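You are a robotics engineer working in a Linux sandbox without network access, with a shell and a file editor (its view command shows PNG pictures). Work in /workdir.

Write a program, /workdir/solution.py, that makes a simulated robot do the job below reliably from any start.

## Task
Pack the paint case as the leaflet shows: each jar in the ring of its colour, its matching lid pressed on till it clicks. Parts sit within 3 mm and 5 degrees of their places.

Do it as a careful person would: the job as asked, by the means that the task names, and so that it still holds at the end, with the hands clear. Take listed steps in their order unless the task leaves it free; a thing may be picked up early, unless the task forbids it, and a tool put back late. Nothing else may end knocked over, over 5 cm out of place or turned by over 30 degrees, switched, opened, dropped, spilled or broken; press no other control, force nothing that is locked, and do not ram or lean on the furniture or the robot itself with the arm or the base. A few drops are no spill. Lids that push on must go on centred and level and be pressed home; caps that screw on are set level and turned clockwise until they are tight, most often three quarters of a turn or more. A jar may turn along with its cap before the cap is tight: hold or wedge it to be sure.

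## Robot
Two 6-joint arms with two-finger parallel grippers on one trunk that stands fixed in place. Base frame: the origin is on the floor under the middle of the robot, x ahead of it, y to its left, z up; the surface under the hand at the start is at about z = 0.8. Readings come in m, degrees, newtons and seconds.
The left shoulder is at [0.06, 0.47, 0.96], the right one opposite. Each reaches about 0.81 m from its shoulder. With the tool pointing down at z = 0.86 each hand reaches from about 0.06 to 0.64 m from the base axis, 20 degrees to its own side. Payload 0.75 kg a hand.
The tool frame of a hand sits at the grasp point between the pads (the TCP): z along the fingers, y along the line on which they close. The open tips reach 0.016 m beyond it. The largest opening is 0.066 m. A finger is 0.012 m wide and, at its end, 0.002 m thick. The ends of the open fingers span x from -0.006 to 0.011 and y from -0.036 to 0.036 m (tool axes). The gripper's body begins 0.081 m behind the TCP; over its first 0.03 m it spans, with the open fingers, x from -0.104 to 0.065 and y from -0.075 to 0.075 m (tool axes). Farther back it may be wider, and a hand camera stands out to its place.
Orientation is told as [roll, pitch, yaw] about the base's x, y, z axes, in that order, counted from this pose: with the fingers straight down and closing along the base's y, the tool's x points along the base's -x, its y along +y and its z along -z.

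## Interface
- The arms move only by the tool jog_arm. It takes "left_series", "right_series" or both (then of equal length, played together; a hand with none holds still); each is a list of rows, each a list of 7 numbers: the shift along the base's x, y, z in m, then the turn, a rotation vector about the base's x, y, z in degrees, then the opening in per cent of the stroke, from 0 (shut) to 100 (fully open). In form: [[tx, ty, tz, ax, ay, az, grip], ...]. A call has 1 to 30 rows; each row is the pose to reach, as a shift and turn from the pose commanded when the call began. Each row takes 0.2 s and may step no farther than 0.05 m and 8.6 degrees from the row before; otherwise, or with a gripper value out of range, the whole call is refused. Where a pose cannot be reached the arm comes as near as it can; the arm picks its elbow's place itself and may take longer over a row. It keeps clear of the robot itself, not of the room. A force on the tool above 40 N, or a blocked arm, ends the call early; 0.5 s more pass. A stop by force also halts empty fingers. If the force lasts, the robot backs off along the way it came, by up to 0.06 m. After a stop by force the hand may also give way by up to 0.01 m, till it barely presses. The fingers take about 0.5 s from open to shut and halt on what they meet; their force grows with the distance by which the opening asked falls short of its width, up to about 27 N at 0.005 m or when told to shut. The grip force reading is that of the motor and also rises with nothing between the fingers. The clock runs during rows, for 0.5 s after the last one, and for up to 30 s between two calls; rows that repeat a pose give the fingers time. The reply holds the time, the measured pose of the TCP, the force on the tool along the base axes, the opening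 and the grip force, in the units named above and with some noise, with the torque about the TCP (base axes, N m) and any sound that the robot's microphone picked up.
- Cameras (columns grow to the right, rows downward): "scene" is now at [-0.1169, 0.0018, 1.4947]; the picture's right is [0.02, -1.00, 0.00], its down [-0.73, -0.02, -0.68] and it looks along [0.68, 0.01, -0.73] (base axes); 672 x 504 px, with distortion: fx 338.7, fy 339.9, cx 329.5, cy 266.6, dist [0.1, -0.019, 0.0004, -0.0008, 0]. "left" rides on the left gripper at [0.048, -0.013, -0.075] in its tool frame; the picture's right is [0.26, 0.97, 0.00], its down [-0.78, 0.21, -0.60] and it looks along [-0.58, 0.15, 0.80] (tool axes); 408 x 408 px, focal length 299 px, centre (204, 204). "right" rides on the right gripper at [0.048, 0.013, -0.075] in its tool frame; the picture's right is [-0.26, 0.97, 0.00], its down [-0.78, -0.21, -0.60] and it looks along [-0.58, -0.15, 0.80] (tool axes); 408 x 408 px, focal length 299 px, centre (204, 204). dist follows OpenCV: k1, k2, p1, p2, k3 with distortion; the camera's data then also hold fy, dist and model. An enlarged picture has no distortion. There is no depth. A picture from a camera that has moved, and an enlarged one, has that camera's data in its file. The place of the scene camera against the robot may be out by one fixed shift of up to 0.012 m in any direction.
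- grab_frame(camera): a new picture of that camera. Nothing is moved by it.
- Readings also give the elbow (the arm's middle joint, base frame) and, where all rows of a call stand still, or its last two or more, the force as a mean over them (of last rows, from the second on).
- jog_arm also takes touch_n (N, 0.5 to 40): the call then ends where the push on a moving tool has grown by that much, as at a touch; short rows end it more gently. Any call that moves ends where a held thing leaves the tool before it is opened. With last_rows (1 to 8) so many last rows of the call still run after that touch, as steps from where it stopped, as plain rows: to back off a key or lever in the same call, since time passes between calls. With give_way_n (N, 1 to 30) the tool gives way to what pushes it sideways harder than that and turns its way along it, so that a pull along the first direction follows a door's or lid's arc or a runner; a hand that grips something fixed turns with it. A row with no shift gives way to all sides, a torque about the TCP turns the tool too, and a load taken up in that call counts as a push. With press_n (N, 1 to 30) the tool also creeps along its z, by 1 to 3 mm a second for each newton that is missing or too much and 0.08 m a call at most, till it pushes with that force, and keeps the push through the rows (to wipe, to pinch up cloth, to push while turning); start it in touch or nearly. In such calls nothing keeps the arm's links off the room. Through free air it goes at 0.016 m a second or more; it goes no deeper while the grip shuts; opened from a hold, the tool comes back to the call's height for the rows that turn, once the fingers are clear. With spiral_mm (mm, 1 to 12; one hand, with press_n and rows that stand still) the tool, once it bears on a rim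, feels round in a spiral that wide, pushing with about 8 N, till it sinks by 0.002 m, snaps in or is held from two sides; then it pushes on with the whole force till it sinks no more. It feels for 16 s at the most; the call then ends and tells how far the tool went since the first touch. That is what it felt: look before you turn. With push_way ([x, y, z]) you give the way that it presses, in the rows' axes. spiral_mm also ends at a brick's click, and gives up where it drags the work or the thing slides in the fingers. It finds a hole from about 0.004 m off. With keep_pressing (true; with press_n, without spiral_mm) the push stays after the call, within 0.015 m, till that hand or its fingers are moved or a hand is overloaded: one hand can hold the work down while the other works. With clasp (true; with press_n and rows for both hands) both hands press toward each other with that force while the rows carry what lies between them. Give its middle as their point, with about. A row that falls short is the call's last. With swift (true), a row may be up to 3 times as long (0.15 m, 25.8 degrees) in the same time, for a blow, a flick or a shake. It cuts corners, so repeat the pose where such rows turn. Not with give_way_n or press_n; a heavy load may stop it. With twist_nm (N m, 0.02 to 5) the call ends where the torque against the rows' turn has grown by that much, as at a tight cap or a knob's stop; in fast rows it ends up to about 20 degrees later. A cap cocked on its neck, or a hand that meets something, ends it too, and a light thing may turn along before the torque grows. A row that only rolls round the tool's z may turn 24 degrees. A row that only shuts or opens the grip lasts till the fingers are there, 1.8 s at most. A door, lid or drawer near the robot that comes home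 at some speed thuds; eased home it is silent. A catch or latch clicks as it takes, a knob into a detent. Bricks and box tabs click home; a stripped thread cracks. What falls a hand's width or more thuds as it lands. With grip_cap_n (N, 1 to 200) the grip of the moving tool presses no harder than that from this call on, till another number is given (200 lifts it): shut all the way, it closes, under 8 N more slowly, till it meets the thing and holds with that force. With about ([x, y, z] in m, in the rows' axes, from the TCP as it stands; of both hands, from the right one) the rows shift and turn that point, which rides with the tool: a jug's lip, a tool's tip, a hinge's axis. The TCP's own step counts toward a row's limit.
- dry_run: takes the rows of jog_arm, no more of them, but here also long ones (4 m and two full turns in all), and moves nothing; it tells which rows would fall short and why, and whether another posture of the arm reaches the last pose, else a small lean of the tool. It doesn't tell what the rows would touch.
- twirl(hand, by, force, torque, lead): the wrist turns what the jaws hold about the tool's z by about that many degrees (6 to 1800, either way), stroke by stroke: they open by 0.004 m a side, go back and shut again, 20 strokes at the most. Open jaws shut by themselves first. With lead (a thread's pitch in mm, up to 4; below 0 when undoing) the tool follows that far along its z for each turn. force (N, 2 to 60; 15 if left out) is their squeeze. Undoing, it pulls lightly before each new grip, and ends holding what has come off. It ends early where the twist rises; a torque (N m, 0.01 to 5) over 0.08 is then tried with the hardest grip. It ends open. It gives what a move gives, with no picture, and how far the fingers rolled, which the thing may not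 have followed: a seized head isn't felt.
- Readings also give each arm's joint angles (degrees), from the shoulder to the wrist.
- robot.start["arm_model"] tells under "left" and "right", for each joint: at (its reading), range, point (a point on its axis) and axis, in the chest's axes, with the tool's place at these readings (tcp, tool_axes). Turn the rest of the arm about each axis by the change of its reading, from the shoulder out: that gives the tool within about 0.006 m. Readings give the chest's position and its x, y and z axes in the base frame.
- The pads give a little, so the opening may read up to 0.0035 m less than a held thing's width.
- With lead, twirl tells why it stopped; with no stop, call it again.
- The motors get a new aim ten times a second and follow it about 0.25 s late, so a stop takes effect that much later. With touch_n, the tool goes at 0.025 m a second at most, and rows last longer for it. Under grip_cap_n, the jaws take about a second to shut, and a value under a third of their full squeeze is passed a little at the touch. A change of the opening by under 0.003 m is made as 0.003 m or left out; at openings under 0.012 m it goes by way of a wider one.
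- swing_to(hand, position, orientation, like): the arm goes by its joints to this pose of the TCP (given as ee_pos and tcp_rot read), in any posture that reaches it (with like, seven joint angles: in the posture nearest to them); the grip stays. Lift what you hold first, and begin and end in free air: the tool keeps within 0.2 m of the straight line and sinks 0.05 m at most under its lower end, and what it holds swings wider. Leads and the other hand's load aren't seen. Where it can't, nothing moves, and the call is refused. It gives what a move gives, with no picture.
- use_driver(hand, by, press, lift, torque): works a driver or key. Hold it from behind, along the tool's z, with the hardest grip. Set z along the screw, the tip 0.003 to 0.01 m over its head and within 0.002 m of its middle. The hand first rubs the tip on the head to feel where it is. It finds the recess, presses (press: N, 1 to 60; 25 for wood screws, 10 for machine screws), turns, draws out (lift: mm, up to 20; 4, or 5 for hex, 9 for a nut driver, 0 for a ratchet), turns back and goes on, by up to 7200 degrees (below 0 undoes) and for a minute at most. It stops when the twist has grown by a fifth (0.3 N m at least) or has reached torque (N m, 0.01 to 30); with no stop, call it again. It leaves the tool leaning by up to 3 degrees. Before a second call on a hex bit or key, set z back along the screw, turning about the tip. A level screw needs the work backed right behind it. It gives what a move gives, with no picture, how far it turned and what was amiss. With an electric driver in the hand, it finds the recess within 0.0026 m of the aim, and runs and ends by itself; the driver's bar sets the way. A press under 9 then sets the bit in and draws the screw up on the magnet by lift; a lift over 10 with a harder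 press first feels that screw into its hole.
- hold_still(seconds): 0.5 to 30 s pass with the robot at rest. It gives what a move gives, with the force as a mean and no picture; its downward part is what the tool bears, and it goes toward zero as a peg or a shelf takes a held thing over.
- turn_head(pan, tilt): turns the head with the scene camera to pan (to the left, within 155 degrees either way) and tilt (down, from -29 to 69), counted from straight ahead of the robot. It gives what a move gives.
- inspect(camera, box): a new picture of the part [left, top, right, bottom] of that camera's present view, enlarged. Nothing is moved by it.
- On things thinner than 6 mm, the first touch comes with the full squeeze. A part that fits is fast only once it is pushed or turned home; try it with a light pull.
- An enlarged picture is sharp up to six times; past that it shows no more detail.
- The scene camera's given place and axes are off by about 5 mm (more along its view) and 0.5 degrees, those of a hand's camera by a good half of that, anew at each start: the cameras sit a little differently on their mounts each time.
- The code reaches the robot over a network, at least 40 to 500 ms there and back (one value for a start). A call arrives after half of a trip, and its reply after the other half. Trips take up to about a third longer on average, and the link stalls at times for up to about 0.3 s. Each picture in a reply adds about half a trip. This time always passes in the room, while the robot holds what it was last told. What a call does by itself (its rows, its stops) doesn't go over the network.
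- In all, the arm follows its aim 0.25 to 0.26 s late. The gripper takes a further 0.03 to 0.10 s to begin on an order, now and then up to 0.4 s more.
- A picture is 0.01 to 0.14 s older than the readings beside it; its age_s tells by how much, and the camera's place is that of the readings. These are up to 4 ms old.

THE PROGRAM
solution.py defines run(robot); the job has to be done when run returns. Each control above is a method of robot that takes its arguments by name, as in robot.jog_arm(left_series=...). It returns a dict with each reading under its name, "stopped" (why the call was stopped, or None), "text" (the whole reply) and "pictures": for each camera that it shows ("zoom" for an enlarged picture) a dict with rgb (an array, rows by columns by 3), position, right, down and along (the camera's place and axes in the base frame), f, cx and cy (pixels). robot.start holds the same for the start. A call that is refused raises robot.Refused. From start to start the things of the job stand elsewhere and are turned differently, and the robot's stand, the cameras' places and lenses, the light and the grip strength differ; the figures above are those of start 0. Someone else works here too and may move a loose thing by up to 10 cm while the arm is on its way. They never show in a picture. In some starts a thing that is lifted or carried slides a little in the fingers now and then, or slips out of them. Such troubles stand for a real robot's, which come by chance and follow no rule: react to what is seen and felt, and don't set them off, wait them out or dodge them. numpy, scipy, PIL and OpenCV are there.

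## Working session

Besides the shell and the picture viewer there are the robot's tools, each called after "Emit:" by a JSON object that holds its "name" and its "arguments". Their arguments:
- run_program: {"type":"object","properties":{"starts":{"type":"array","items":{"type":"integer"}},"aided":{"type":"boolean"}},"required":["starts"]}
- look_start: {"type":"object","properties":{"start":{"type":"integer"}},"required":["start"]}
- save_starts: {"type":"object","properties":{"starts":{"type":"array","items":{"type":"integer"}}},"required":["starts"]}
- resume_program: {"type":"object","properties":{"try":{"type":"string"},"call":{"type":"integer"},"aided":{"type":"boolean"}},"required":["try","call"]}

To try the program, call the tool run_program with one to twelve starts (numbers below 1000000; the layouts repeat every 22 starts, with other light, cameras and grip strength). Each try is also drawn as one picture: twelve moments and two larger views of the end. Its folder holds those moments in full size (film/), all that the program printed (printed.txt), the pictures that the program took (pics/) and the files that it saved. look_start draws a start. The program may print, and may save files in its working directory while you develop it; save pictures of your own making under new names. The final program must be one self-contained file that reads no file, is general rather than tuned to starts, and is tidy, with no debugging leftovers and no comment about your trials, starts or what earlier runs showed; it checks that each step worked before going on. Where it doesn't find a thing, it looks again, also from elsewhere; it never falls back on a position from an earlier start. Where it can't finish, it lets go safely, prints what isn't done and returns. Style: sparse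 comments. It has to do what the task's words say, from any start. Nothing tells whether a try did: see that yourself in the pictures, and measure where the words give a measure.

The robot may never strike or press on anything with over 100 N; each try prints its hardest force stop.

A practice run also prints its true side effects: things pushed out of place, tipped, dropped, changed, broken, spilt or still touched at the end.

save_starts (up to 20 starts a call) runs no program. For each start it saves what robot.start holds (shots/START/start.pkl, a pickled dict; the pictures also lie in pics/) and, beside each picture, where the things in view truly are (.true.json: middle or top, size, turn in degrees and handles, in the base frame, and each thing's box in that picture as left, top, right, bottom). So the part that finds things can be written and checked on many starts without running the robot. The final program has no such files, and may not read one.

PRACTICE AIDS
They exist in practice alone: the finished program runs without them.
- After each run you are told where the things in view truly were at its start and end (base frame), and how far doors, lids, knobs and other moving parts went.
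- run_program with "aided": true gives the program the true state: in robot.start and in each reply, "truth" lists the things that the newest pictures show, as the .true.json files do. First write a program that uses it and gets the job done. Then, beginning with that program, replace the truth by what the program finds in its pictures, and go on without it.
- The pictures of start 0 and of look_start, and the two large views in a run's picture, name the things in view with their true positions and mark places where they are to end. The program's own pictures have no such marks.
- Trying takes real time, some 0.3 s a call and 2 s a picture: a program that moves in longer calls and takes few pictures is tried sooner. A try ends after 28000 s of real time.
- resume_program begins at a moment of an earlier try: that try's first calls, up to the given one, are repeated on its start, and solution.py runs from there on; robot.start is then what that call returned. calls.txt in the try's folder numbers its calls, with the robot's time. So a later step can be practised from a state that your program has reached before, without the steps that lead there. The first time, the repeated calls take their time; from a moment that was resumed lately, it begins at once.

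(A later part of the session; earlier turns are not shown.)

```bash
cd /workdir && cat src/a_geom.py src/b_shapes.py src/c_models.py
```

```text
"""Packs the paint case: two dividers, four tools, six jars and their lids."""
import copy
import functools
import itertools

import cv2
import numpy as np
from scipy.spatial import ConvexHull, KDTree

MM = 1e-3
DEG = np.pi / 180
TABLE = 0.8
BOARD = 8 * MM
UP = np.array([0.0, 0.0, 1.0])


class Trouble(Exception):
    """A step did not work; the hands are in a state from which it can be tried again."""


# ---------------------------------------------------------------- poses

def unit(v):
    return v / (np.linalg.norm(v, axis=-1, keepdims=True) + 1e-12)


def rot(v):
    return cv2.Rodrigues(np.asarray(v, float))[0]


def rotvec(R):
    v = np.array([R[2, 1] - R[1, 2], R[0, 2] - R[2, 0], R[1, 0] - R[0, 1]]) / 2
    sine, cosine = np.linalg.norm(v), (np.trace(R) - 1) / 2
    if sine < 1e-6:
        return v if cosine > 0 else cv2.Rodrigues(np.ascontiguousarray(R))[0].ravel()
    return v * np.arctan2(sine, cosine) / sine


def rx(a):
    return rot([a, 0, 0])


def ry(a):
    return rot([0, a, 0])


def rz(a):
    return rot([0, 0, a])


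def pose(R=None, p=(0, 0, 0)):
    T = np.eye(4)
    if R is not None:
        T[:3, :3] = R
    T[:3, 3] = p
    return T


def inv(T):
    return pose(T[:3, :3].T, -T[:3, :3].T @ T[:3, 3])


def carry(T, X):
    return X @ T[:3, :3].T + T[:3, 3]


def twist(d):
    return pose(rot(d[3:]), d[:3])


def untwist(T):
    return np.r_[T[:3, 3], rotvec(T[:3, :3])]


def adjoint(T):
    A = np.zeros((6, 6))
    A[:3, :3] = A[3:, 3:] = T[:3, :3]
    A[:3, 3:] = np.cross(np.eye(3), T[:3, 3]) @ T[:3, :3]
    return A


def shifted(T, d):
    T = T.copy()
    T[..., :3, 3] += d
    return T


def raised(T, dz):
    return shifted(T, UP * dz)


def between(A, B, s):
    turn = rotvec(B[:3, :3] @ A[:3, :3].T)
    return pose(rot(turn * s) @ A[:3, :3], A[:3, 3] + (B[:3, 3] - A[:3, 3]) * s)


def gap(A, B):
    return np.linalg.norm(A[:3, 3] - B[:3, 3]), np.linalg.norm(rotvec(A[:3, :3].T @ B[:3, :3]))


def aligning(a, b):
    """The smallest rotation that takes direction a to direction b."""
    axis = np.cross(a, b)
    return rot(unit(axis) * np.arctan2(np.linalg.norm(axis), a @ b))


def tilt(T):
    return np.arccos(np.clip(T[2, 2], -1, 1))


def slant(T):
    """The tilt of an axis, whichever end is up."""
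    return min(tilt(T), np.pi - tilt(T))


def heading(v):
    return np.arctan2(v[1], v[0])


def wrap(a):
    return (a + np.pi) % (2 * np.pi) - np.pi


def spread(shift, turn):
    return np.diag(np.r_[np.broadcast_to(shift, 3), np.broadcast_to(turn, 3)] ** 2)


def ramp(x, lo, hi):
    return np.clip((x - lo) / (hi - lo), 0, 1)


# ---------------------------------------------------------------- colours and shapes

# hue (middle and half width, degrees), saturation and value ranges
PAINTS = {
    'red': (2, 11, .45, 1.2, .14, 1.2), 'yellow': (44, 8, .58, 1.2, .22, 1.2),
    'lemon': (51, 13, .42, 1.2, .30, 1.2), 'green': (132, 28, .32, 1.2, .10, 1.2),
    'blue': (229, 18, .30, 1.2, .12, 1.2), 'white': (0, 200, -1, .20, .37, 1.2),
    'black': (0, 200, -1, .48, -1, .32), 'jet': (0, 200, -1, .48, -1, .32),
    'neck': (0, 200, -1, .22, .26, 1.2), 'grey': (0, 200, -1, .24, .16, .80),
    'teal': (145, 45, .14, .62, .12, 1.2), 'pink': (14, 14, .12, .48, .18, 1.2),
    'amber': (22, 7, .65, 1.2, .15, 1.2), 'walnut': (17, 13, .16, .76, .07, .40),
    'birch': (38, 6, .30, .62, .22, 1.2), 'beech': (28, 7, .46, .88, .13, 1.2),
    'china': (0, 200, -1, .34, .22, 1.2), 'pine': (160, 40, .15, .70, .04, .30),
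    'wood': (34, 13, .22, .70, .30, 1.2), 'lit birch': (42, 10, .22, .44, .20, 1.2),
    'slat': (38, 6, .30, .62, .22, 1.2), 'lit walnut': (17, 13, .16, .76, .07, .40),
    'lit pink': (14, 14, .12, .48, .18, 1.2), 'mauve': (2, 19, .08, .30, .20, .60),
    'chalk': (0, 200, -1, .14, .62, 1.2), 'any': (0, 200, -1, 2, -1, 2),
}
PAINT = {name: i for i, name in enumerate(PAINTS)}
PAINT_TABLE = np.array(list(PAINTS.values()), np.float32)
LIT = np.array([PAINT.get('lit ' + name, i) for name, i in PAINT.items()])
SHEEN = np.array([PAINT[{'lit walnut': 'mauve', 'lit pink': 'chalk'}.get(name, name)] for name in PAINTS])
OUTSIDE = -1
NEUTRALS = {'grey': np.array([.57, .56, .52]), 'white': np.array([.99, 1, 1.025])}


def likeness(hsv, paint):
    """How well colours fit a paint, from 0 to 1."""
    hue, width, s0, s1, v0, v1 = np.moveaxis(PAINT_TABLE[paint], -1, 0)
    h, s, v = np.moveaxis(hsv, -1, 0)
    off = np.abs((h - hue + 180) % 360 - 180)
    # In glare, a yellow lid turns pale and a black one grey.
    if np.any(glare := paint == PAINT['lemon']):
        s = s + .14 * glare * ramp(h, 42, 47)
    fits = (ramp(off, width + 5, width - 1) * ramp(s, s0 - .10, s0 + .02) * ramp(s, s1 + .10, s1 - .02)
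            * ramp(v, v0 - .08, v0 + .02) * ramp(v, v1 + .10, v1 - .02))
    if np.any(glare := paint == PAINT['jet']):
        fits = np.maximum(fits, glare * ramp(s, .3, .2) * ramp(v, .72, .6) * np.where(abs(h - 210) < 50, .8, .4))
    if np.any(SHEEN[paint] != paint):
        fits = np.maximum(fits, likeness(hsv, SHEEN[paint]))
    return fits


class Shape:
    """A rigid shape, held as samples of its edges and its skin and as solids that hide things."""

    def __init__(self, pitch=2 * MM, rounding=0.0):
        self.pitch, self.rounding = pitch, rounding
        self.creases, self.patches, self.cones, self.blocks, self.hulls, self.turned = [], [], [], [], [], []

    def add_edge(self, P, along, n1, n2, d1, d2, paint1, paint2, weight):
        cols = [np.broadcast_to(v, P.shape) for v in (P, along, n1, n2, d1, d2)]
        self.creases.append(np.hstack(cols + [np.tile([PAINT[paint1], PAINT[paint2], weight], (len(P), 1))]))

    def add_skin(self, P, normal, paint, weight=1):
        self.patches.append(np.hstack([P, np.broadcast_to(normal, P.shape),
                                       np.tile([PAINT[paint], weight], (len(P), 1))]))

    def steps(self, length, pitch=None):
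        n = max(1, int(round(length / (pitch or self.pitch))))
        return ((np.arange(n) + .5) / n)[:, None]

    def line(self, a, b, n1, n2, paint1, paint2=None, weight=1, convex=True):
        a, b, n1, n2 = (np.array(v, float) for v in (a, b, n1, n2))
        a, b, side = a * MM, b * MM, -1 if convex else 1
        self.add_edge(a + (b - a) * self.steps(np.linalg.norm(b - a)), unit(b - a), n1, n2,
                      side * unit(n2 - n1 * (n1 @ n2)), side * unit(n1 - n2 * (n1 @ n2)),
                      paint1, paint2 or paint1, weight)
        return self

    def block(self, lo, hi, paint=None, edges=False):
        lo, hi, E = np.array(lo, float), np.array(hi, float), np.eye(3)
        inset = self.rounding / MM
        self.blocks.append(((lo + .4 * inset) * MM, (hi - .4 * inset) * MM))
        for i, side in itertools.product(range(3), (0, 1)) if paint else ():
            j, k = (i + 1) % 3, (i + 2) % 3
            n, base = E[i] * (2 * side - 1), lo + E[i] * (hi - lo) * side
            U, V = np.meshgrid(*(self.steps((hi - lo)[m] * MM, 2.5 * self.pitch) for m in (j, k)))
            self.add_skin((base + (np.outer(U, E[j]) + np.outer(V, E[k])) * (hi - lo)) * MM, n, paint)
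            for other in (0, 1) if edges else ():
                n2 = E[j] * (2 * other - 1)
                a = base + E[j] * (hi - lo) * other - (n + n2) * inset
                self.line(a + E[k] * inset, a + E[k] * (hi - lo - inset), n, n2, paint, weight=.3 if inset else 1)
        return self

    def lathe(self, profile, at=(0, 0), solid=True):
        """Profile rows: radius, height, paint and weight of the face that follows, weight of the crease."""
        at = np.r_[at, 0] * MM
        pts = np.array([row[:2] for row in profile], float) * MM
        ways = unit(np.diff(pts, axis=0))
        for i, (r, z) in enumerate(pts[:-1]):
            paint, trust, crease = profile[i][2:]
            if r > 0 and i > 0:
                a = 2 * np.pi * self.steps(2 * np.pi * r)
                out = np.hstack([np.cos(a), np.sin(a), 0 * a])
                (r1, z1), (r2, z2) = ways[i - 1], ways[i]
                self.add_edge(at + out * r + UP * z, np.cross(UP, out), out * z1 - UP * r1, out * z2 - UP * r2,
                              -out * r1 - UP * z1, out * r2 + UP * z2, profile[i - 1][2], paint, crease)
            length = np.linalg.norm(pts[i + 1] - pts[i])
            rings = pts[i] + (pts[i + 1] - pts[i]) * self.steps(length, 2 * self.pitch)
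            for radius, height in rings if paint != 'any' else ():
                a = 2 * np.pi * self.steps(2 * np.pi * radius, 2 * self.pitch)
                out = np.hstack([np.cos(a), np.sin(a), 0 * a])
                self.add_skin(at + out * radius + UP * height, out * ways[i, 1] - UP * ways[i, 0], paint,
                              trust * length / len(rings) / (2 * self.pitch))
            if ways[i, 1] > .15 and solid:
                for radius, height in pts[i] + (pts[i + 1] - pts[i]) * self.steps(length):
                    self.cones.append([radius, height, ways[i, 1], -ways[i, 0], PAINT[paint], trust])
        if solid:
            rising = np.r_[True, np.diff(np.maximum.accumulate(pts[:, 1])) > 0]
            rising = rising | np.r_[rising[1:], False]
            self.turned = pts[rising][1:] + np.outer(np.arange(rising.sum() - 1), [0, 1e-7])
        return self

    def hull(self, corners):
        self.hulls.append(ConvexHull(np.array(corners) * MM).equations)
        return self

    def done(self):
        self.creases = np.vstack(self.creases)
        self.patches = np.random.default_rng(0).permutation(np.vstack(self.patches + [np.zeros((0, 8))]))
        self.cones = np.array(self.cones).reshape(-1, 6)
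        self.cloud = np.vstack([self.creases[:, :3], self.patches[:, :3]])
        self.lo, self.hi = self.cloud.min(0), self.cloud.max(0)
        self.middle, self.radius = (self.lo + self.hi) / 2, np.linalg.norm(self.hi - self.lo) / 2
        self.round = len(self.turned) > 0
        self.paints = np.unique(self.patches[:, 6]).astype(int)
        return self

    def topped(self, paint):
        """Gives the faces that look upward a paint of their own."""
        for rows, normal, column in ((self.patches, 5, 6), (self.creases, 8, 18), (self.creases, 11, 19)):
            rows[rows[:, normal] > .5, column] = PAINT[paint]
        self.paints = np.unique(self.patches[:, 6]).astype(int)
        return self

    def edges(self, eye):
        """Rows of point, tangent, way inward, paint inside, paint outside, weight, step of the normal."""
        P, along, n1, n2, d1, d2 = np.split(self.creases[:, :18], 6, axis=1)
        p1, p2, weight = self.creases[:, 18:].T
        sight = unit(eye - P)
        c1, c2 = (n1 * sight).sum(1), (n2 * sight).sum(1)
        both = (c1 > 0) & (c2 > 0)
        first = np.where(both, c1 > c2, c1 > 0)[:, None]
        if self.rounding:
            grazing = n1 * abs(c2[:, None]) + n2 * abs(c1[:, None])
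            P = P + self.rounding * unit(np.where(both[:, None], n1 + n2, grazing))
        rows = np.column_stack([
            P, along, np.where(first, d1, d2), np.where(first[:, 0], p1, p2),
            np.where(both, np.where(first[:, 0], p2, p1), OUTSIDE), np.where(both, weight, 1),
            np.where(first, n1 - n2, n2 - n1) * both[:, None]])
        rows = rows[((c1 > 0) | (c2 > 0)) & (rows[:, 11] > 0)]
        r, z, nr, nz, paint, trust = self.cones.T
        cosine = (r - nz * (eye[2] - z) / nr) / (np.hypot(eye[0], eye[1]) + 1e-9)
        for side in (1, -1):
            a = heading(eye) + side * np.arccos(np.clip(cosine, -1, 1))
            out = np.c_[np.cos(a), np.sin(a), 0 * a]
            rim = np.column_stack([out * r[:, None] + np.outer(z, UP), np.outer(nr, UP) - out * nz[:, None],
                                   -out * nr[:, None] - np.outer(nz, UP), paint, 0 * a + OUTSIDE, trust, 0 * out])
            rows = np.vstack([rows, rim[abs(cosine) < .98]])
        return rows

    def hides(self, X, eye, slack):
        """Whether the lines from the points X to the eye pass through the shape, grown by -slack."""
        ray = eye - X
        ray = np.where(abs(ray) < 1e-9, 1e-9, ray)

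        def span(lo, hi):
            a, b = (lo + slack - X) / ray, (hi - slack - X) / ray
            return np.maximum(np.minimum(a, b).max(1), 0), np.minimum(np.maximum(a, b).min(1), 1)

        hidden = np.zeros(len(X), bool)
        for lo, hi in self.blocks:
            hidden |= np.less(*span(lo, hi))
        for planes in self.hulls:
            rate = ray @ planes[:, :3].T
            t = -(X @ planes[:, :3].T + planes[:, 3] + slack) / np.where(abs(rate) < 1e-12, 1e-12, rate)
            hidden |= np.where(rate < 0, t, 0).max(1).clip(0) < np.where(rate >= 0, t, 1).min(1)
        if self.round:
            t0, t1 = span(self.lo, self.hi)
            near = np.flatnonzero(t0 < t1)
            t = t0[near, None] + (t1 - t0)[near, None] * np.linspace(0, 1, 24) ** 1.5
            Y = X[near, None] + ray[near, None] * t[..., None]
            limit = np.interp(Y[..., 2], self.turned[:, 1], self.turned[:, 0])
            hidden[near] |= (np.hypot(Y[..., 0], Y[..., 1]) < limit - slack).any(1)
        return hidden


# The case's frame: x along it toward the compartments, y away from its label; in mm.
RIM, FLOOR, INSERT, GROOVE = 35, 9, 24.5, 3.6
RINGS = {'white': (-120, 32), 'yellow': (-62, 32), 'red': (-4, 32),
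         'green': (-120, -32), 'blue': (-62, -32), 'black': (-4, -32)}
BAYS = {'muller': (62, 35), 'bottle': (124, 35), 'cup': (62, -35), 'soap': (124, -35)}
CROSSING = 93


def case_shape():
    s = Shape(2.5 * MM)
    X, Y, Z = np.eye(3)
    for colour, at in RINGS.items():
        s.lathe([(27, INSERT, 'grey', 1, 0), (25, INSERT, colour, 1, 1), (19.2, INSERT, 'any', 0, 0),
                 (18.6, INSERT)], at, solid=False)
    s.block((-160, -75, 0), (160, 75, FLOOR)).block((-152, -67, 0), (26, 67, INSERT))
    s.block((-160, -75, 0), (-152, 75, RIM)).block((26, -67, 0), (30, 67, RIM)).block((156, -75, 0), (160, 75, RIM))
    for v in (-1, 1):
        s.block((-160, min(71 * v, 75 * v), 0), (160, max(71 * v, 75 * v), RIM))
        s.line((-160, 75 * v, RIM), (160, 75 * v, RIM), Z, Y * v, 'beech')
        s.line((160 * v, -75, RIM), (160 * v, 75, RIM), Z, X * v, 'beech')
        s.line((-152, 67 * v, INSERT), (26, 67 * v, INSERT), Z, -Y * v, 'grey', 'beech', .5, convex=False)
        s.line((-150, 67 * v, RIM), (24, 67 * v, RIM), Z, -Y * v, 'beech')
        s.line((-63 + 89 * v, -65, RIM), (-63 + 89 * v, 65, RIM), Z, -X * v, 'beech')
        for w in (-1, 1):
            s.line((160 * w, 75 * v, 2), (160 * w, 75 * v, RIM), X * w, Y * v, 'beech', weight=.3)
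            u0, u1, far = CROSSING + GROOVE * w, CROSSING + 59 * w, 160 if w > 0 else -160
            s.block((min(u0, far), min(67 * v, 71 * v), 0), (max(u0, far), max(67 * v, 71 * v), RIM))
            s.line((u0, 67 * v, RIM), (u1, 67 * v, RIM), Z, -Y * v, 'beech')
            s.line((u0, 67 * v, FLOOR), (u1, 67 * v, FLOOR), Z, -Y * v, 'beech', weight=.5, convex=False)
            s.line((u0, 67 * v, RIM), (u0, 71 * v, RIM), Z, -X * w, 'beech')
            s.line((u0, 67 * v, FLOOR + 2), (u0, 67 * v, RIM), -Y * v, -X * w, 'beech', weight=.5)
            v0, v1, u2 = GROOVE * v, 67 * v, CROSSING + 63 * w
            s.block((min(u1, u2), min(v0, v1), 0), (max(u1, u2), max(v0, v1), RIM))
            s.line((u1, v0, RIM), (u1, v1, RIM), Z, -X * w, 'beech')
            s.line((u1, v0, FLOOR), (u1, v1, FLOOR), Z, -X * w, 'beech', weight=.5, convex=False)
            s.line((u1, v0, RIM), (u2, v0, RIM), Z, -Y * v, 'beech')
            s.line((u1, v0, FLOOR + 2), (u1, v0, RIM), -X * w, -Y * v, 'beech', weight=.5)
    return s.done()


def divider_shape(length, paint, notch_up):
    s = Shape()
    X, Y, Z = np.eye(3)
    h, t, notch, face = length / 2, 2.82, 3.9, 1 if notch_up else -1
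    mouth, back = 20 + 20 * face, 20 - 20 * face
    s.block((-notch, -t, min(20, back)), (notch, t, max(20, back)), paint)
    for u in (-1, 1):
        s.block((min(u * notch, u * h), -t, 0), (max(u * notch, u * h), t, 40), paint)
        s.line((-h, t * u, back), (h, t * u, back), -Z * face, Y * u, paint)
        s.line((-notch, t * u, 20), (notch, t * u, 20), Z * face, Y * u, paint)
        s.line((u * h, -t, back), (u * h, t, back), -Z * face, X * u, paint)
        s.line((u * h, -t, mouth), (u * h, t, mouth), Z * face, X * u, paint)
        s.line((u * notch, -t, mouth), (u * notch, t, mouth), Z * face, -X * u, paint)
        for v in (-1, 1):
            s.line((u * notch, t * v, mouth), (u * h, t * v, mouth), Z * face, Y * v, paint)
            s.line((u * h, t * v, 0), (u * h, t * v, 40), X * u, Y * v, paint, weight=.4)
            s.line((u * notch, t * v, 20), (u * notch, t * v, mouth), -X * u, Y * v, paint, weight=.4)
    return s.done().topped('lit ' + paint)


def jar_shape(c):
    return Shape().lathe([(0, 0, c, 1, 0), (17, 0, c, .3, 0), (17.9, 1, c, .4, 0), (17.9, 36, c, 1, 0),
                          (16.1, 37.9, 'neck', 1, 1), (16.1, 45.5, 'neck', 1, 0), (15.6, 46, 'neck', 1, 0),
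                          (13.7, 46, c, 1, .3 if c == 'white' else 1), (0, 46)]).done()


def lid_shape(c):
    top = {'yellow': 'lemon', 'black': 'jet'}.get(c, c)
    return Shape().lathe([(0, 0, 'any', 0, 0), (16.5, 0, c, 1, .6), (18.85, 0, c, .4, .5), (18.85, 11.6, c, 1, .1),
                          (18, 12.6, top, 1, .65), (0, 12.6)]).done()


def muller_shape():
    return Shape().lathe([(r, z, 'teal', 1, 0) for r, z in (
        (0, 0), (21.3, 0), (22.6, 1.5), (22.6, 11.4), (11, 26.9), (11, 52.2), (13.8, 57.7), (14.6, 62), (13.7, 66.5),
        (11.5, 70.8), (8, 73.1), (0, 73.1))]).done()


def bottle_shape():
    body = [(0, 0, .5), (20, 0, .3), (21.4, 2, .4), (21.2, 50, 1), (19.9, 54, 1), (15.6, 60, 1), (9, 66, 1)]
    return Shape().lathe([(r, z, 'amber', trust, 0) for r, z, trust in body] + [
        (9, 70, 'black', 1, 0), (10.8, 70, 'black', 1, 1), (10.8, 85.2, 'black', 1, 0), (9.8, 86.2, 'black', 1, 0),
        (0, 86.2)]).done()


def cup_shape():
    return Shape().lathe([(0, 0, 'china', 1, 0), (20.5, 0, 'china', .6, 0), (21.5, 1.5, 'china', .7, 0),
                          (23, 55, 'white', 1, 1), (20, 55, 'any', 1, 1), (19.9, 50)]).done()


def soap_shape():
    return Shape(rounding=2.8 * MM).block((-21, -21, 0), (21, 21, 58), 'pink', edges=True).done().topped('lit pink')


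def mill_shape():
    return Shape(4 * MM).lathe([(0, 0, 'pine', 1, 0), (64, 0, 'pine', 1, 0), (64, 12, 'pine', 1, 0),
                                (40, 12.1, 'any', 0, 0), (40, 36, 'any', 0, 0), (57.5, 45, 'white', 1, 0),
                                (33, 45.1, 'any', 0, 0), (32, 80, 'any', 0, 0), (28, 80.1, 'any', 0, 0),
                                (28, 112, 'amber', .5, 0), (16, 112.1, 'any', 0, 0), (16, 170, 'any', 0, 0),
                                (0, 170)]).done()


def rack_shape():
    s = Shape(5 * MM)
    for k in range(6):
        s.block((-119, -97 + 34.5 * k, 90), (119, -75.5 + 34.5 * k, 100), 'slat', edges=True)
    for u in (-112, 98):
        s.block((u, -97, 0), (u + 14, 97, 90), 'slat', edges=True)
    return s.done()


# A finger in the tool's frame, y counted from its pad: rows of z, least and most x, least and most y.
FINGER = np.array([(16, -1.2, 8.6, 0, 1.7), (-35, -19.5, 19.5, 4, 23.5)])
KNUCKLE = np.array([(-37, -18, 20, 5, 24), (-45, -20, 26, 6, 28), (-56, -21, 27, 6, 29), (-80, -21, 20, 6, 29)])
HAND = [((-32, -75, -104), (34, 75, -79)), ((34, -26, -98), (66, 26, -70)), ((-112, -24, -140), (-55, 24, -86)),
        ((-55, -26, -215), (34, 26, -104))]
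PINCH, FINGERTIP = np.array([3.7, 0, 11]) * MM, np.array([3.7, 0, 16]) * MM


def corners(rows, side, width):
    return np.array([(x, side * (width / MM / 2 + y), z) for z, *rest in rows for x in rest[:2] for y in rest[2:]])


def finger_shape(width):
    s = Shape()
    for side in (-1, 1):
        s.hull(corners(FINGER, side, width)).hull(corners(KNUCKLE, side, width))
        b, _, a, c, B, D, A, C = corners([FINGER[0], (-35, -19.1, 19.2, 4.8, 22.8)], side, width)
        inward, near, far = np.array([0, -side, 0]), unit(np.cross(A - a, C - a)), unit(np.cross(B - b, D - b))
        near, far, out = near * np.sign(near[0]), -far * np.sign(far[0]), unit(np.cross(C - c, D - c))
        s.line(c, C, near, out * np.sign(out[1]) * side, 'black').line(b, B, far, inward, 'black')
        s.line(a, b, UP, inward, 'black').line(a, c, UP, near, 'black')
    return s.done()


def solid(boxes):
    s = Shape(6 * MM)
    for lo, hi in boxes:
        s.block(lo, hi, 'black', edges=True)
    return s.done()


HAND_SHAPE = solid(HAND)
LINK_SHAPE = solid([((-35, -35, -20), (35, 35, 320))])


def hand_points(width):
    """Points on the outside of the gripper, the fingertips' first."""
    rows = [FINGER[0] + (FINGER[1] - FINGER[0]) * s for s in (0, .1, .22, .36, .52, .74, 1)] + list(KNUCKLE[1:3])
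    rings = [corners([row], side, width) for row in rows for side in (-1, 1)]
    rings += [(ring + ring[[1, 3, 0, 2]]) / 2 for ring in rings[4:]]
    faces = [np.array(list(itertools.product(*(np.linspace(a, b, int((b - a) / 18) + 2) for a, b in zip(lo, hi)))))
             for lo, hi in HAND]
    faces = [f[(f[:, 2] == hi[2]) | ((f[:, 0] == lo[0]) | (f[:, 0] == hi[0])) & (abs(f[:, 1]) == hi[1])]
             for f, (lo, hi) in zip(faces, HAND)]
    return np.vstack(rings + faces) * MM
```

```bash
cd /workdir && cat src/d_vision.py src/e_belief.py
```

```text
# ---------------------------------------------------------------- pictures

def camera_pose(shot):
    U, _, V = np.linalg.svd(np.array([shot['right'], shot['down'], shot['along']], float).T)
    return pose(U @ V, shot['position'])


def sample(image, uv):
    uv = (uv - .5).astype(np.float32)
    flat = uv.reshape(-1, 1, 2) if uv.ndim == 2 else uv
    out = cv2.remap(image, flat, None, cv2.INTER_LINEAR, borderMode=cv2.BORDER_REPLICATE)
    return out[:, 0] if uv.ndim == 2 else out


def slopes(image):
    """How the light changes to the right and downward."""
    light = np.sqrt(image + .03)
    return [cv2.Sobel(light, cv2.CV_32F, *way, scale=1 / 8) for way in ((1, 0), (0, 1))]


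def edginess(rgb):
    """At half size, how much an image shows an edge across each of eight directions."""
    dx, dy = slopes(rgb)
    xx, xy, yy = ((a * b).sum(2) for a, b in ((dx, dx), (dx, dy), (dy, dy)))
    angles = np.arange(8, dtype=np.float32) * np.pi / 8
    across = (c * c * xx + 2 * c * s * xy + s * s * yy for c, s in zip(np.cos(angles), np.sin(angles)))
    return np.array([cv2.dilate(g / (g + .018 ** 2) * (xx + yy < 1.2 * g), None)[::2, ::2] for g in across])


def developed(rgb, gain):
    """Balanced colours from 0 to about 1. Where warm colours are burnt out, the red that was lost is made good."""
    rgb = (rgb / 255).astype(np.float32)
    red, green, blue = np.moveaxis(rgb, -1, 0)
    red += .35 * np.maximum(green - blue, 0) * ramp(red, .94, .99) * ramp(green, .75, .95)
    return rgb * (gain + (gain.max() - gain) * ramp(rgb.min(2, keepdims=True), .85, .98)).astype(np.float32)


def stitch(shots, gain):
    """Joins pictures of one camera at one scale and one exposure; gives the whole, its focal length and centre."""
    f = float(np.median([s['f'] for s in shots]))
    boxes = np.array([(np.r_[0, 0, s['rgb'].shape[1::-1]] - 2 * [s['cx'], s['cy']]) * f / s['f'] for s in shots])
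    corner = boxes[:, :2].min(0)
    size = tuple(round(v) for v in boxes[:, 2:].max(0) - corner)
    whole, filled, tile = np.zeros(size[::-1] + (3,), np.float32), np.zeros(size[::-1], bool), None
    middles = (boxes[:, :2] + boxes[:, 2:]) / 2 - corner
    for i in np.argsort(np.linalg.norm(middles - np.array(size) / 2, axis=1)):
        s, k = shots[i], f / shots[i]['f']
        M = np.c_[np.eye(2) * k, (.5 - np.array([s['cx'], s['cy']])) * k - corner - .5]
        tile = cv2.warpAffine(developed(s['rgb'], gain), M, size, dst=tile)
        area = cv2.warpAffine(np.ones(s['rgb'].shape[:2], np.float32), M, size) > .999
        shared = area & filled
        if shared.sum() > 200:
            tile *= whole[shared].mean() / tile[shared].mean()
        np.copyto(whole, tile, where=(area & ~filled)[..., None])
        filled |= area
    return whole, f, -corner


class Picture:
    """An undistorted picture, made of one shot or more; arm is the arm that carries its camera, if any."""

    def __init__(self, shots, gain, arm=None):
        self.shots, self.arm = shots, arm
        rgb, self.f, self.centre = stitch(shots, gain)
        self.rgb = cv2.GaussianBlur(rgb, (0, 0), .8, dst=rgb)
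        self.size = np.array(self.rgb.shape[1::-1])
        self.coarse = cv2.cvtColor(self.rgb[::2, ::2].copy(), cv2.COLOR_RGB2HSV)

    def project(self, X):
        return X[..., :2] / np.maximum(X[..., 2:], 1e-3) * self.f + self.centre

    def ray(self, uv):
        d = (np.asarray(uv) - self.centre) / self.f
        return unit(np.concatenate([d, np.ones(d.shape[:-1] + (1,))], -1))

    def holds(self, uv, margin=3):
        return ((uv > margin) & (uv < self.size - margin)).all(-1)

    def colour(self, uv):
        ij = np.clip(uv.astype(int), 0, self.size - 1)
        rgb = self.rgb[ij[..., 1], ij[..., 0]]
        return cv2.cvtColor(rgb.reshape(1, -1, 3), cv2.COLOR_RGB2HSV).reshape(rgb.shape) if rgb.size else rgb

    def gradient(self, uv):
        """The slopes of the light at these pixels, as a mean over their first axis."""
        left, top = corner = np.clip(uv.min((0, 1, 2)).astype(int) - 3, 0, self.size - 3)
        right, bottom = np.maximum(uv.max((0, 1, 2)).astype(int) + 4, corner + 3)
        return [sum(sample(g, at - corner) for at in uv) / len(uv) for g in slopes(self.rgb[top:bottom, left:right])]

    def ridges(self):
        """Edginess against that of the surroundings. It is worked out in bands, to spare memory."""
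        bands = [edginess(self.rgb[max(top - 2, 0):top + 66])[:, int(top > 0):][:, :32]
                 for top in range(0, self.size[1], 64)]
        return [cv2.GaussianBlur(m, (0, 0), 1.2) - cv2.GaussianBlur(m, (0, 0), 8) for m in map(np.vstack, zip(*bands))]

    def thumbnail(self):
        return np.log(self.rgb[::2, ::2] + .05), self.f, self.centre

    def unchanged(self, earlier, f, centre):
        """At half size, where the picture agrees with the thumbnail of an earlier one from the same place."""
        now, k = self.thumbnail()[0], self.f / f
        M = np.c_[np.eye(2) * k, (self.centre - k * centre) / 2]
        earlier = cv2.warpAffine(earlier, M, now.shape[1::-1], borderMode=cv2.BORDER_REPLICATE)
        now -= np.median(now - earlier)
        now -= cv2.blur(np.clip(now - earlier, -.1, .1), (81, 81))
        beyond = np.maximum(now - cv2.dilate(earlier, None), cv2.erode(earlier, None) - now).max(2)
        return cv2.dilate(cv2.GaussianBlur(beyond.clip(0, .1), (0, 0), 1.5), None, iterations=4) < .035

    def blend(self, uv):
        return cv2.cvtColor(sample(self.rgb, uv), cv2.COLOR_RGB2HSV)


class Sight:
    """A shape as one picture should show it. Poses are in the camera's frame."""

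    def __init__(self, pic, shape, up, screens=()):
        self.pic, self.shape, self.up, self.screens = pic, shape, up, screens

    def seen(self, T, P):
        X = carry(T, P)
        ok = (X[:, 2] > .02) & self.pic.holds(self.pic.project(X))
        ok[ok] = ~self.shape.hides(P[ok], inv(T)[:3, 3], .4 * MM)
        for shape, S, slack in self.screens:
            back = inv(S)
            ok[ok] = ~shape.hides(carry(back, X[ok]), back[:3, 3], slack)
        return ok

    def outline(self, T, most=500):
        """The edge samples in view, their pixels, and their outward normals in the picture."""
        E = self.shape.edges(inv(T)[:3, 3])
        E = E[self.seen(T, E[:, :3])]
        E[:, 9] = self.lit(T, E[:, 9], np.cross(E[:, 3:6], E[:, 6:9]))
        uv = self.pic.project(carry(T, E[:, :3]))
        along, inward = (self.pic.project(carry(T, E[:, :3] + E[:, k:k + 3] * 1e-4)) - uv for k in (3, 6))
        normal = unit(along[:, ::-1] * [1, -1])
        normal *= np.where((normal * inward).sum(1) > 0, -1, 1)[:, None]
        scale = np.linalg.norm(along, axis=1) * self.shape.pitch / 1e-4
        E[:, 11] *= np.minimum(scale / 2.5, 1)
        keep = slice(None) if len(E) <= most else np.linspace(0, len(E) - 1, most).astype(int)
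        return E[keep], uv[keep], normal[keep]

    def skin(self, T, most=600):
        S = self.shape.patches
        facing = (S[:, 3:6] * unit(inv(T)[:3, 3] - S[:, :3])).sum(1)
        keep = np.flatnonzero(facing > .15)[:most]
        S, facing = S[keep], facing[keep]
        ok = self.seen(T, S[:, :3])
        return self.pic.project(carry(T, S[ok, :3])), self.lit(T, S[ok, 6], S[ok, 3:6]), S[ok, 7] * facing[ok]

    def lit(self, T, paint, normal):
        """Some paints are paler where they face the light from above."""
        level = abs(normal @ T[:3, :3].T @ self.up) > .6
        return np.where(level, LIT[paint.astype(int)], paint).astype(int)

    def jacobian(self, T, P, normal):
        X = carry(T, P)
        row = np.c_[normal, -(normal * X[:, :2]).sum(1) / X[:, 2]] * self.pic.f / X[:, 2:] @ T[:3, :3]
        return np.c_[row, np.cross(P, row)]

    def candidates(self, T, E, uv, normal, reach):
        """The likeliest edges along each normal: their offsets in pixels and their merit."""
        pic = self.pic
        t = np.arange(-np.ceil(reach) - 1, np.ceil(reach) + 1.1, .5)
        across, along = normal[:, None], normal[:, None, ::-1] * [1, -1]
        pts = uv[:, None] + across * t[:, None]
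        dx, dy = pic.gradient(np.array([pts + along * k for k in (-1.2, 0, 1.2)]))
        slope = dx * across[..., :1] + dy * across[..., 1:]
        g = np.linalg.norm(slope, axis=2)
        askew = np.linalg.norm(dx * along[..., :1] + dy * along[..., 1:], axis=2)
        inside, outside = E[:, 9:10].astype(int), E[:, 10:11].astype(int)
        within, beyond = pic.blend(pts - across * 1.8), pic.blend(pts + across * 1.8)
        fits = np.maximum(likeness(within, inside), likeness(pic.blend(pts - across * 3.5), inside) * .8)
        merit = g ** 2 / (g ** 2 + .012 ** 2) * ramp(askew / (g + 1e-6), .9, .35) * (.3 + .7 * fits)
        merit *= np.where(outside == OUTSIDE, 1 - .3 * likeness(beyond, inside), .3 + .7 * likeness(beyond, outside))
        # Of two faces of one stuff, the one that looks upward is the brighter.
        step = (E[:, 12:15] @ T[:3, :3].T @ self.up)[:, None]
        merit *= np.where((LIT[inside] == LIT[outside]) & (abs(step) > .4) & (slope.sum(2) * step > 0), .15, 1)
        merit *= .5 + .5 * g / (cv2.dilate(g.astype(np.float32), np.ones((1, 13), np.uint8)) + 1e-6)
        a, b, c = g[:, :-2], g[:, 1:-1], g[:, 2:]
        merit = (merit * pic.holds(pts, 2))[:, 1:-1] * ((b > a) & (b >= c))
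        where = t[1:-1] + .25 * (a - c) / np.minimum(a - 2 * b + c, -1e-9)
        best = np.argsort(-merit, axis=1)[:, :2 + int(reach / 4)]
        merit = np.take_along_axis(merit, best, 1)
        return np.take_along_axis(where, best, 1) * (merit > 0), merit

    def doubt(self, T, cov):
        """How many pixels the shape may lie from where it is expected."""
        P = np.repeat(self.shape.cloud[::40], 2, 0)
        P = P[self.pic.holds(self.pic.project(carry(T, P)), -60) & (carry(T, P)[:, 2] > .02)]
        J = self.jacobian(T, P, np.tile(np.eye(2), (len(P) // 2, 1)))
        return np.sqrt(np.percentile(np.einsum('ni,ij,nj->n', J, cov, J), 80)) if len(P) else 0.0

    def hunt(self, T0, cov):
        """A rough twist of T0 that lays the shape on its colours."""
        rng, pic, S = np.random.default_rng(0), self.pic, self.shape.patches
        S = S[(S[:, 3:6] * unit(inv(T0)[:3, 3] - S[:, :3])).sum(1) > .2][:300]
        paints, index = np.unique(S[:, 6].astype(int), return_inverse=True)
        paint_maps = [m - np.sqrt(m.mean()) * .5 for m in (likeness(pic.coarse, paint) for paint in paints)]
        root, doubt = np.linalg.cholesky(cov).T, self.doubt(T0, cov)

        def cover(steps, maps):
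            uv = pic.project(carry(T0, S[:, :3] + steps[:, None, :3] + np.cross(steps[:, None, 3:], S[:, :3])))
            ij = np.clip(uv.astype(int), 0, pic.size - 1) // 2
            return (maps[index, ij[..., 1], ij[..., 0]] * pic.holds(uv)) @ S[:, 7] / S[:, 7].sum()

        steps = rng.standard_normal((3000, 6)) @ root * 1.3
        for scale in (.4, .25, .15, .08, .04, 0):
            blurred = np.array([cv2.GaussianBlur(m, (0, 0), .7 + doubt * scale / 3) for m in paint_maps])
            score = np.concatenate([cover(some, blurred) for some in np.split(steps, len(steps) // 200)])
            score -= .001 * ((steps @ np.linalg.inv(root)) ** 2).sum(1)
            best = steps[np.argsort(-score)[:20]]
            steps = np.repeat(best, 40, 0) + rng.standard_normal((800, 6)) @ root * scale
        return best[0]

    def fit(self, T0, cov, start=None, widest=22):
        """The twist of T0 that best lays the shape on the picture, its information, and the share confirmed."""
        prior = np.linalg.inv(cov)
        d = np.zeros(6) if start is None else start
        for stage in range(4):
            T = T0 @ twist(d)
            E, uv, normal = self.outline(T, 500 if stage else 260)
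            if len(E) < 15:
                return d, np.zeros((6, 6)), 0.0
            J, weight = self.jacobian(T, E[:, :3], normal), E[:, 11]
            doubt = np.sqrt(np.percentile(np.einsum('ni,ij,nj->n', J, cov, J), 80))
            reach = np.clip(2.7 * doubt + 1, 3, widest) if stage == 0 else (4, 2.5, 2)[stage - 1]
            where, merit = self.candidates(T, E, uv, normal, reach)
            trust = min(1, 24 / weight.sum())
            steps = np.zeros((1, 6))

            def votes(sigma):
                return merit * np.exp(-.5 * ((where - (steps @ J.T)[..., None]) / sigma) ** 2)

            def worth(sigma):
                return (np.log(votes(sigma).sum(2) + .08) @ weight * trust
                        - .5 * np.einsum('ki,ij,kj->k', d + steps, prior, d + steps))

            sigmas = (1.2, .8, .6) if stage == 1 else (.7, .5, .5)
            if stage == 0:
                rng = np.random.default_rng(0)
                steps = rng.standard_normal((int(60 + 25 * reach), 6)) @ np.linalg.cholesky(cov).T
                steps *= np.linspace(0, 1.4, len(steps))[:, None] ** .5
                wide = max(1.2, reach / 5)
                steps = steps[np.argsort(-worth(wide))[:14]]
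                sigmas = np.geomspace(wide, 1, 7)
            for sigma in sigmas:
                v = votes(sigma)
                v /= v.sum(2, keepdims=True) + .08
                w = weight * trust / sigma ** 2
                info = np.einsum('kn,ni,nj->kij', v.sum(2) * w, J, J, optimize=True)
                steps = np.linalg.solve(info + prior, (((v * where).sum(2) * w) @ J - d @ prior)[..., None])[..., 0]
            best = int(np.argmax(worth(sigmas[-1])))
            d = untwist(twist(d) @ twist(steps[best]))
        blur = np.hypot(.25, .12 * MM * self.pic.f / np.linalg.norm(T[:3, 3]))
        share = np.minimum(votes(.9)[0].sum(1) / .5, 1) @ weight / weight.sum()
        return d, info[0] * (.5 / blur) ** 2 * .6, float(share)

    def locate(self, T, cov, far=12, asides=()):
        """Like fit; the shape is also sought at shifts along its y and, if it may be far pixels off, by its colours."""
        doubt = self.doubt(T, cov)
        starts = [np.r_[0, y, 0, 0, 0, 0] for y in asides] + ([self.hunt(T, cov)] if doubt > far else [])
        fits = [self.fit(T, cov, start) for start in [None] + starts]
        if doubt > 3:
            fits = [self.fit(T, cov, d, widest=4) for d, _, _ in fits]
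        return max(fits, key=lambda f: f[2] * self.painted(T @ twist(f[0])) ** .5)

    def spilt(self, T):
        """The share of the outline beyond which the shape's colour goes on."""
        E, uv, normal = self.outline(T)
        outer = (E[:, 10] == OUTSIDE) & (E[:, 9] != PAINT['any'])
        return likeness(self.pic.colour(uv + 6 * normal), E[:, 9].astype(int)) @ outer / (outer.sum() + 1e-9)

    def reversed(self, T):
        """How much a vessel seems to lie end for end: a mouth has shade in it, and a bottom is evenly lit."""
        facing = unit(inv(T)[:3, 3] - self.shape.middle)[2]
        disc = np.mgrid[-1:1:15j, -1:1:15j].reshape(2, -1).T
        disc = disc[np.hypot(*disc.T) <= 1] * self.shape.hi[0] * .72
        uv = self.pic.project(carry(T, np.c_[disc, np.full(len(disc), self.shape.hi[2] * (facing > 0))]))
        dark, bright = np.percentile(self.pic.colour(uv)[:, 2], [8, 92])
        even = ramp(dark / (bright + 1e-6), .55, .8)
        return ramp(abs(facing), .1, .3) * (even if facing > 0 else 1 - even)

    def notched(self, T):
        """How much of a divider's notch shows as edges."""
        E, uv, normal = self.outline(T, 9999)
        notch = (abs(E[:, 0]) < 4 * MM) & (abs(E[:, 5]) > .9)
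        if not notch.any():
            return 0.0
        return self.candidates(T, E[notch], uv[notch], normal[notch], 2)[1].max(1) @ E[notch, 11]

    def painted(self, T, shaded=False):
        """The share of the skin in view that has its colour; in the shade, it may be half as bright."""
        uv, paint, weight = self.skin(T)
        hsv = self.pic.colour(uv)
        return max(float(likeness(hsv * [1, 1, gain], paint) @ weight / (weight.sum() + 1e-9))
                   for gain in (1, 2)[:1 + shaded])


# ---------------------------------------------------------------- what is believed

class Belief:
    """One Kalman filter over the errors of the cameras, the arms and the things, six numbers each."""
    SIZE = 6 * 32

    def __init__(self):
        self.P = np.zeros((self.SIZE, self.SIZE))
        self.parts = []

    def origin(self):
        return np.eye(4), np.zeros((6, self.SIZE))

    def relate(self, eye, body):
        """The pose of one frame in another, and how its twist depends on the errors."""
        H = adjoint(inv(body[0])) @ (body[1] - eye[1])
        return inv(eye[0]) @ body[0], H, H @ self.P @ H.T + 1e-12 * np.eye(6)

    def learn(self, H, S, d, info, floor):
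        blur = np.linalg.inv(np.eye(6) + info @ floor)
        prior = np.linalg.inv(S)
        after = np.linalg.inv(prior + blur @ info)
        K = self.P @ H.T @ prior
        change = K @ after @ blur @ (prior + info) @ d
        self.P -= K @ (S - after) @ K.T
        self.P = (self.P + self.P.T) / 2
        for part in self.parts:
            part.value = part.value @ twist(change[part.span])


class Part:
    """An uncertain pose within a belief. A frame is a pose with its Jacobian."""

    def __init__(self, belief, value, cov):
        self.belief, self.span = belief, slice(6 * len(belief.parts), 6 * len(belief.parts) + 6)
        belief.parts.append(self)
        self.value = None
        self.reset(value, cov)

    def fade(self, keep, cov):
        P = self.belief.P
        P[self.span] *= keep
        P[:, self.span] *= keep
        P[self.span, self.span] += cov

    def reset(self, value, cov):
        self.value = value
        self.fade(0, cov)

    def loosen(self, shift, turn):
        self.fade(1, spread(shift, turn))

    def after(self, frame):
        T, J = frame[0] @ self.value, frame[1].copy()
        J[:, self.span] += adjoint(T)
        return T, J


class Thing(Part):
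    """A loose thing. Its pose is kept relative to its holder: a hand, the case, or nothing."""

    def __init__(self, belief, name, shape, turns=0, grips=()):
        super().__init__(belief, None, np.zeros((6, 6)))
        self.name, self.shape, self.grips, self.turns = name, shape, grips, turns
        self.kind = name.split()[-1] if ' ' in name else 'tool' if grips else name
        self.value, self.holder, self.known = np.eye(4), None, False
        self.checked, self.fast, self.home = False, False, None
        self.last, self.hints, self.refuted, self.shunned, self.bumps = None, [], [], [], []

    def frame(self):
        return self.after(self.holder.frame() if self.holder else self.belief.origin())

    @property
    def pose(self):
        return (self.holder.pose if self.holder else np.eye(4)) @ self.value

    @property
    def upright(self):
        return tilt(self.pose) < (15 if self.kind == 'divider' else 6) * DEG

    def put(self, T, cov, holder=None):
        self.holder, self.known = holder, True
        self.reset(inv(holder.pose) @ T if holder else T, cov)

    def forget(self, refuted=False):
        self.last, self.hints, self.holder, self.known = self.pose[:2, 3], [], None, False
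        if refuted:
            self.refuted.append(self.last)
```

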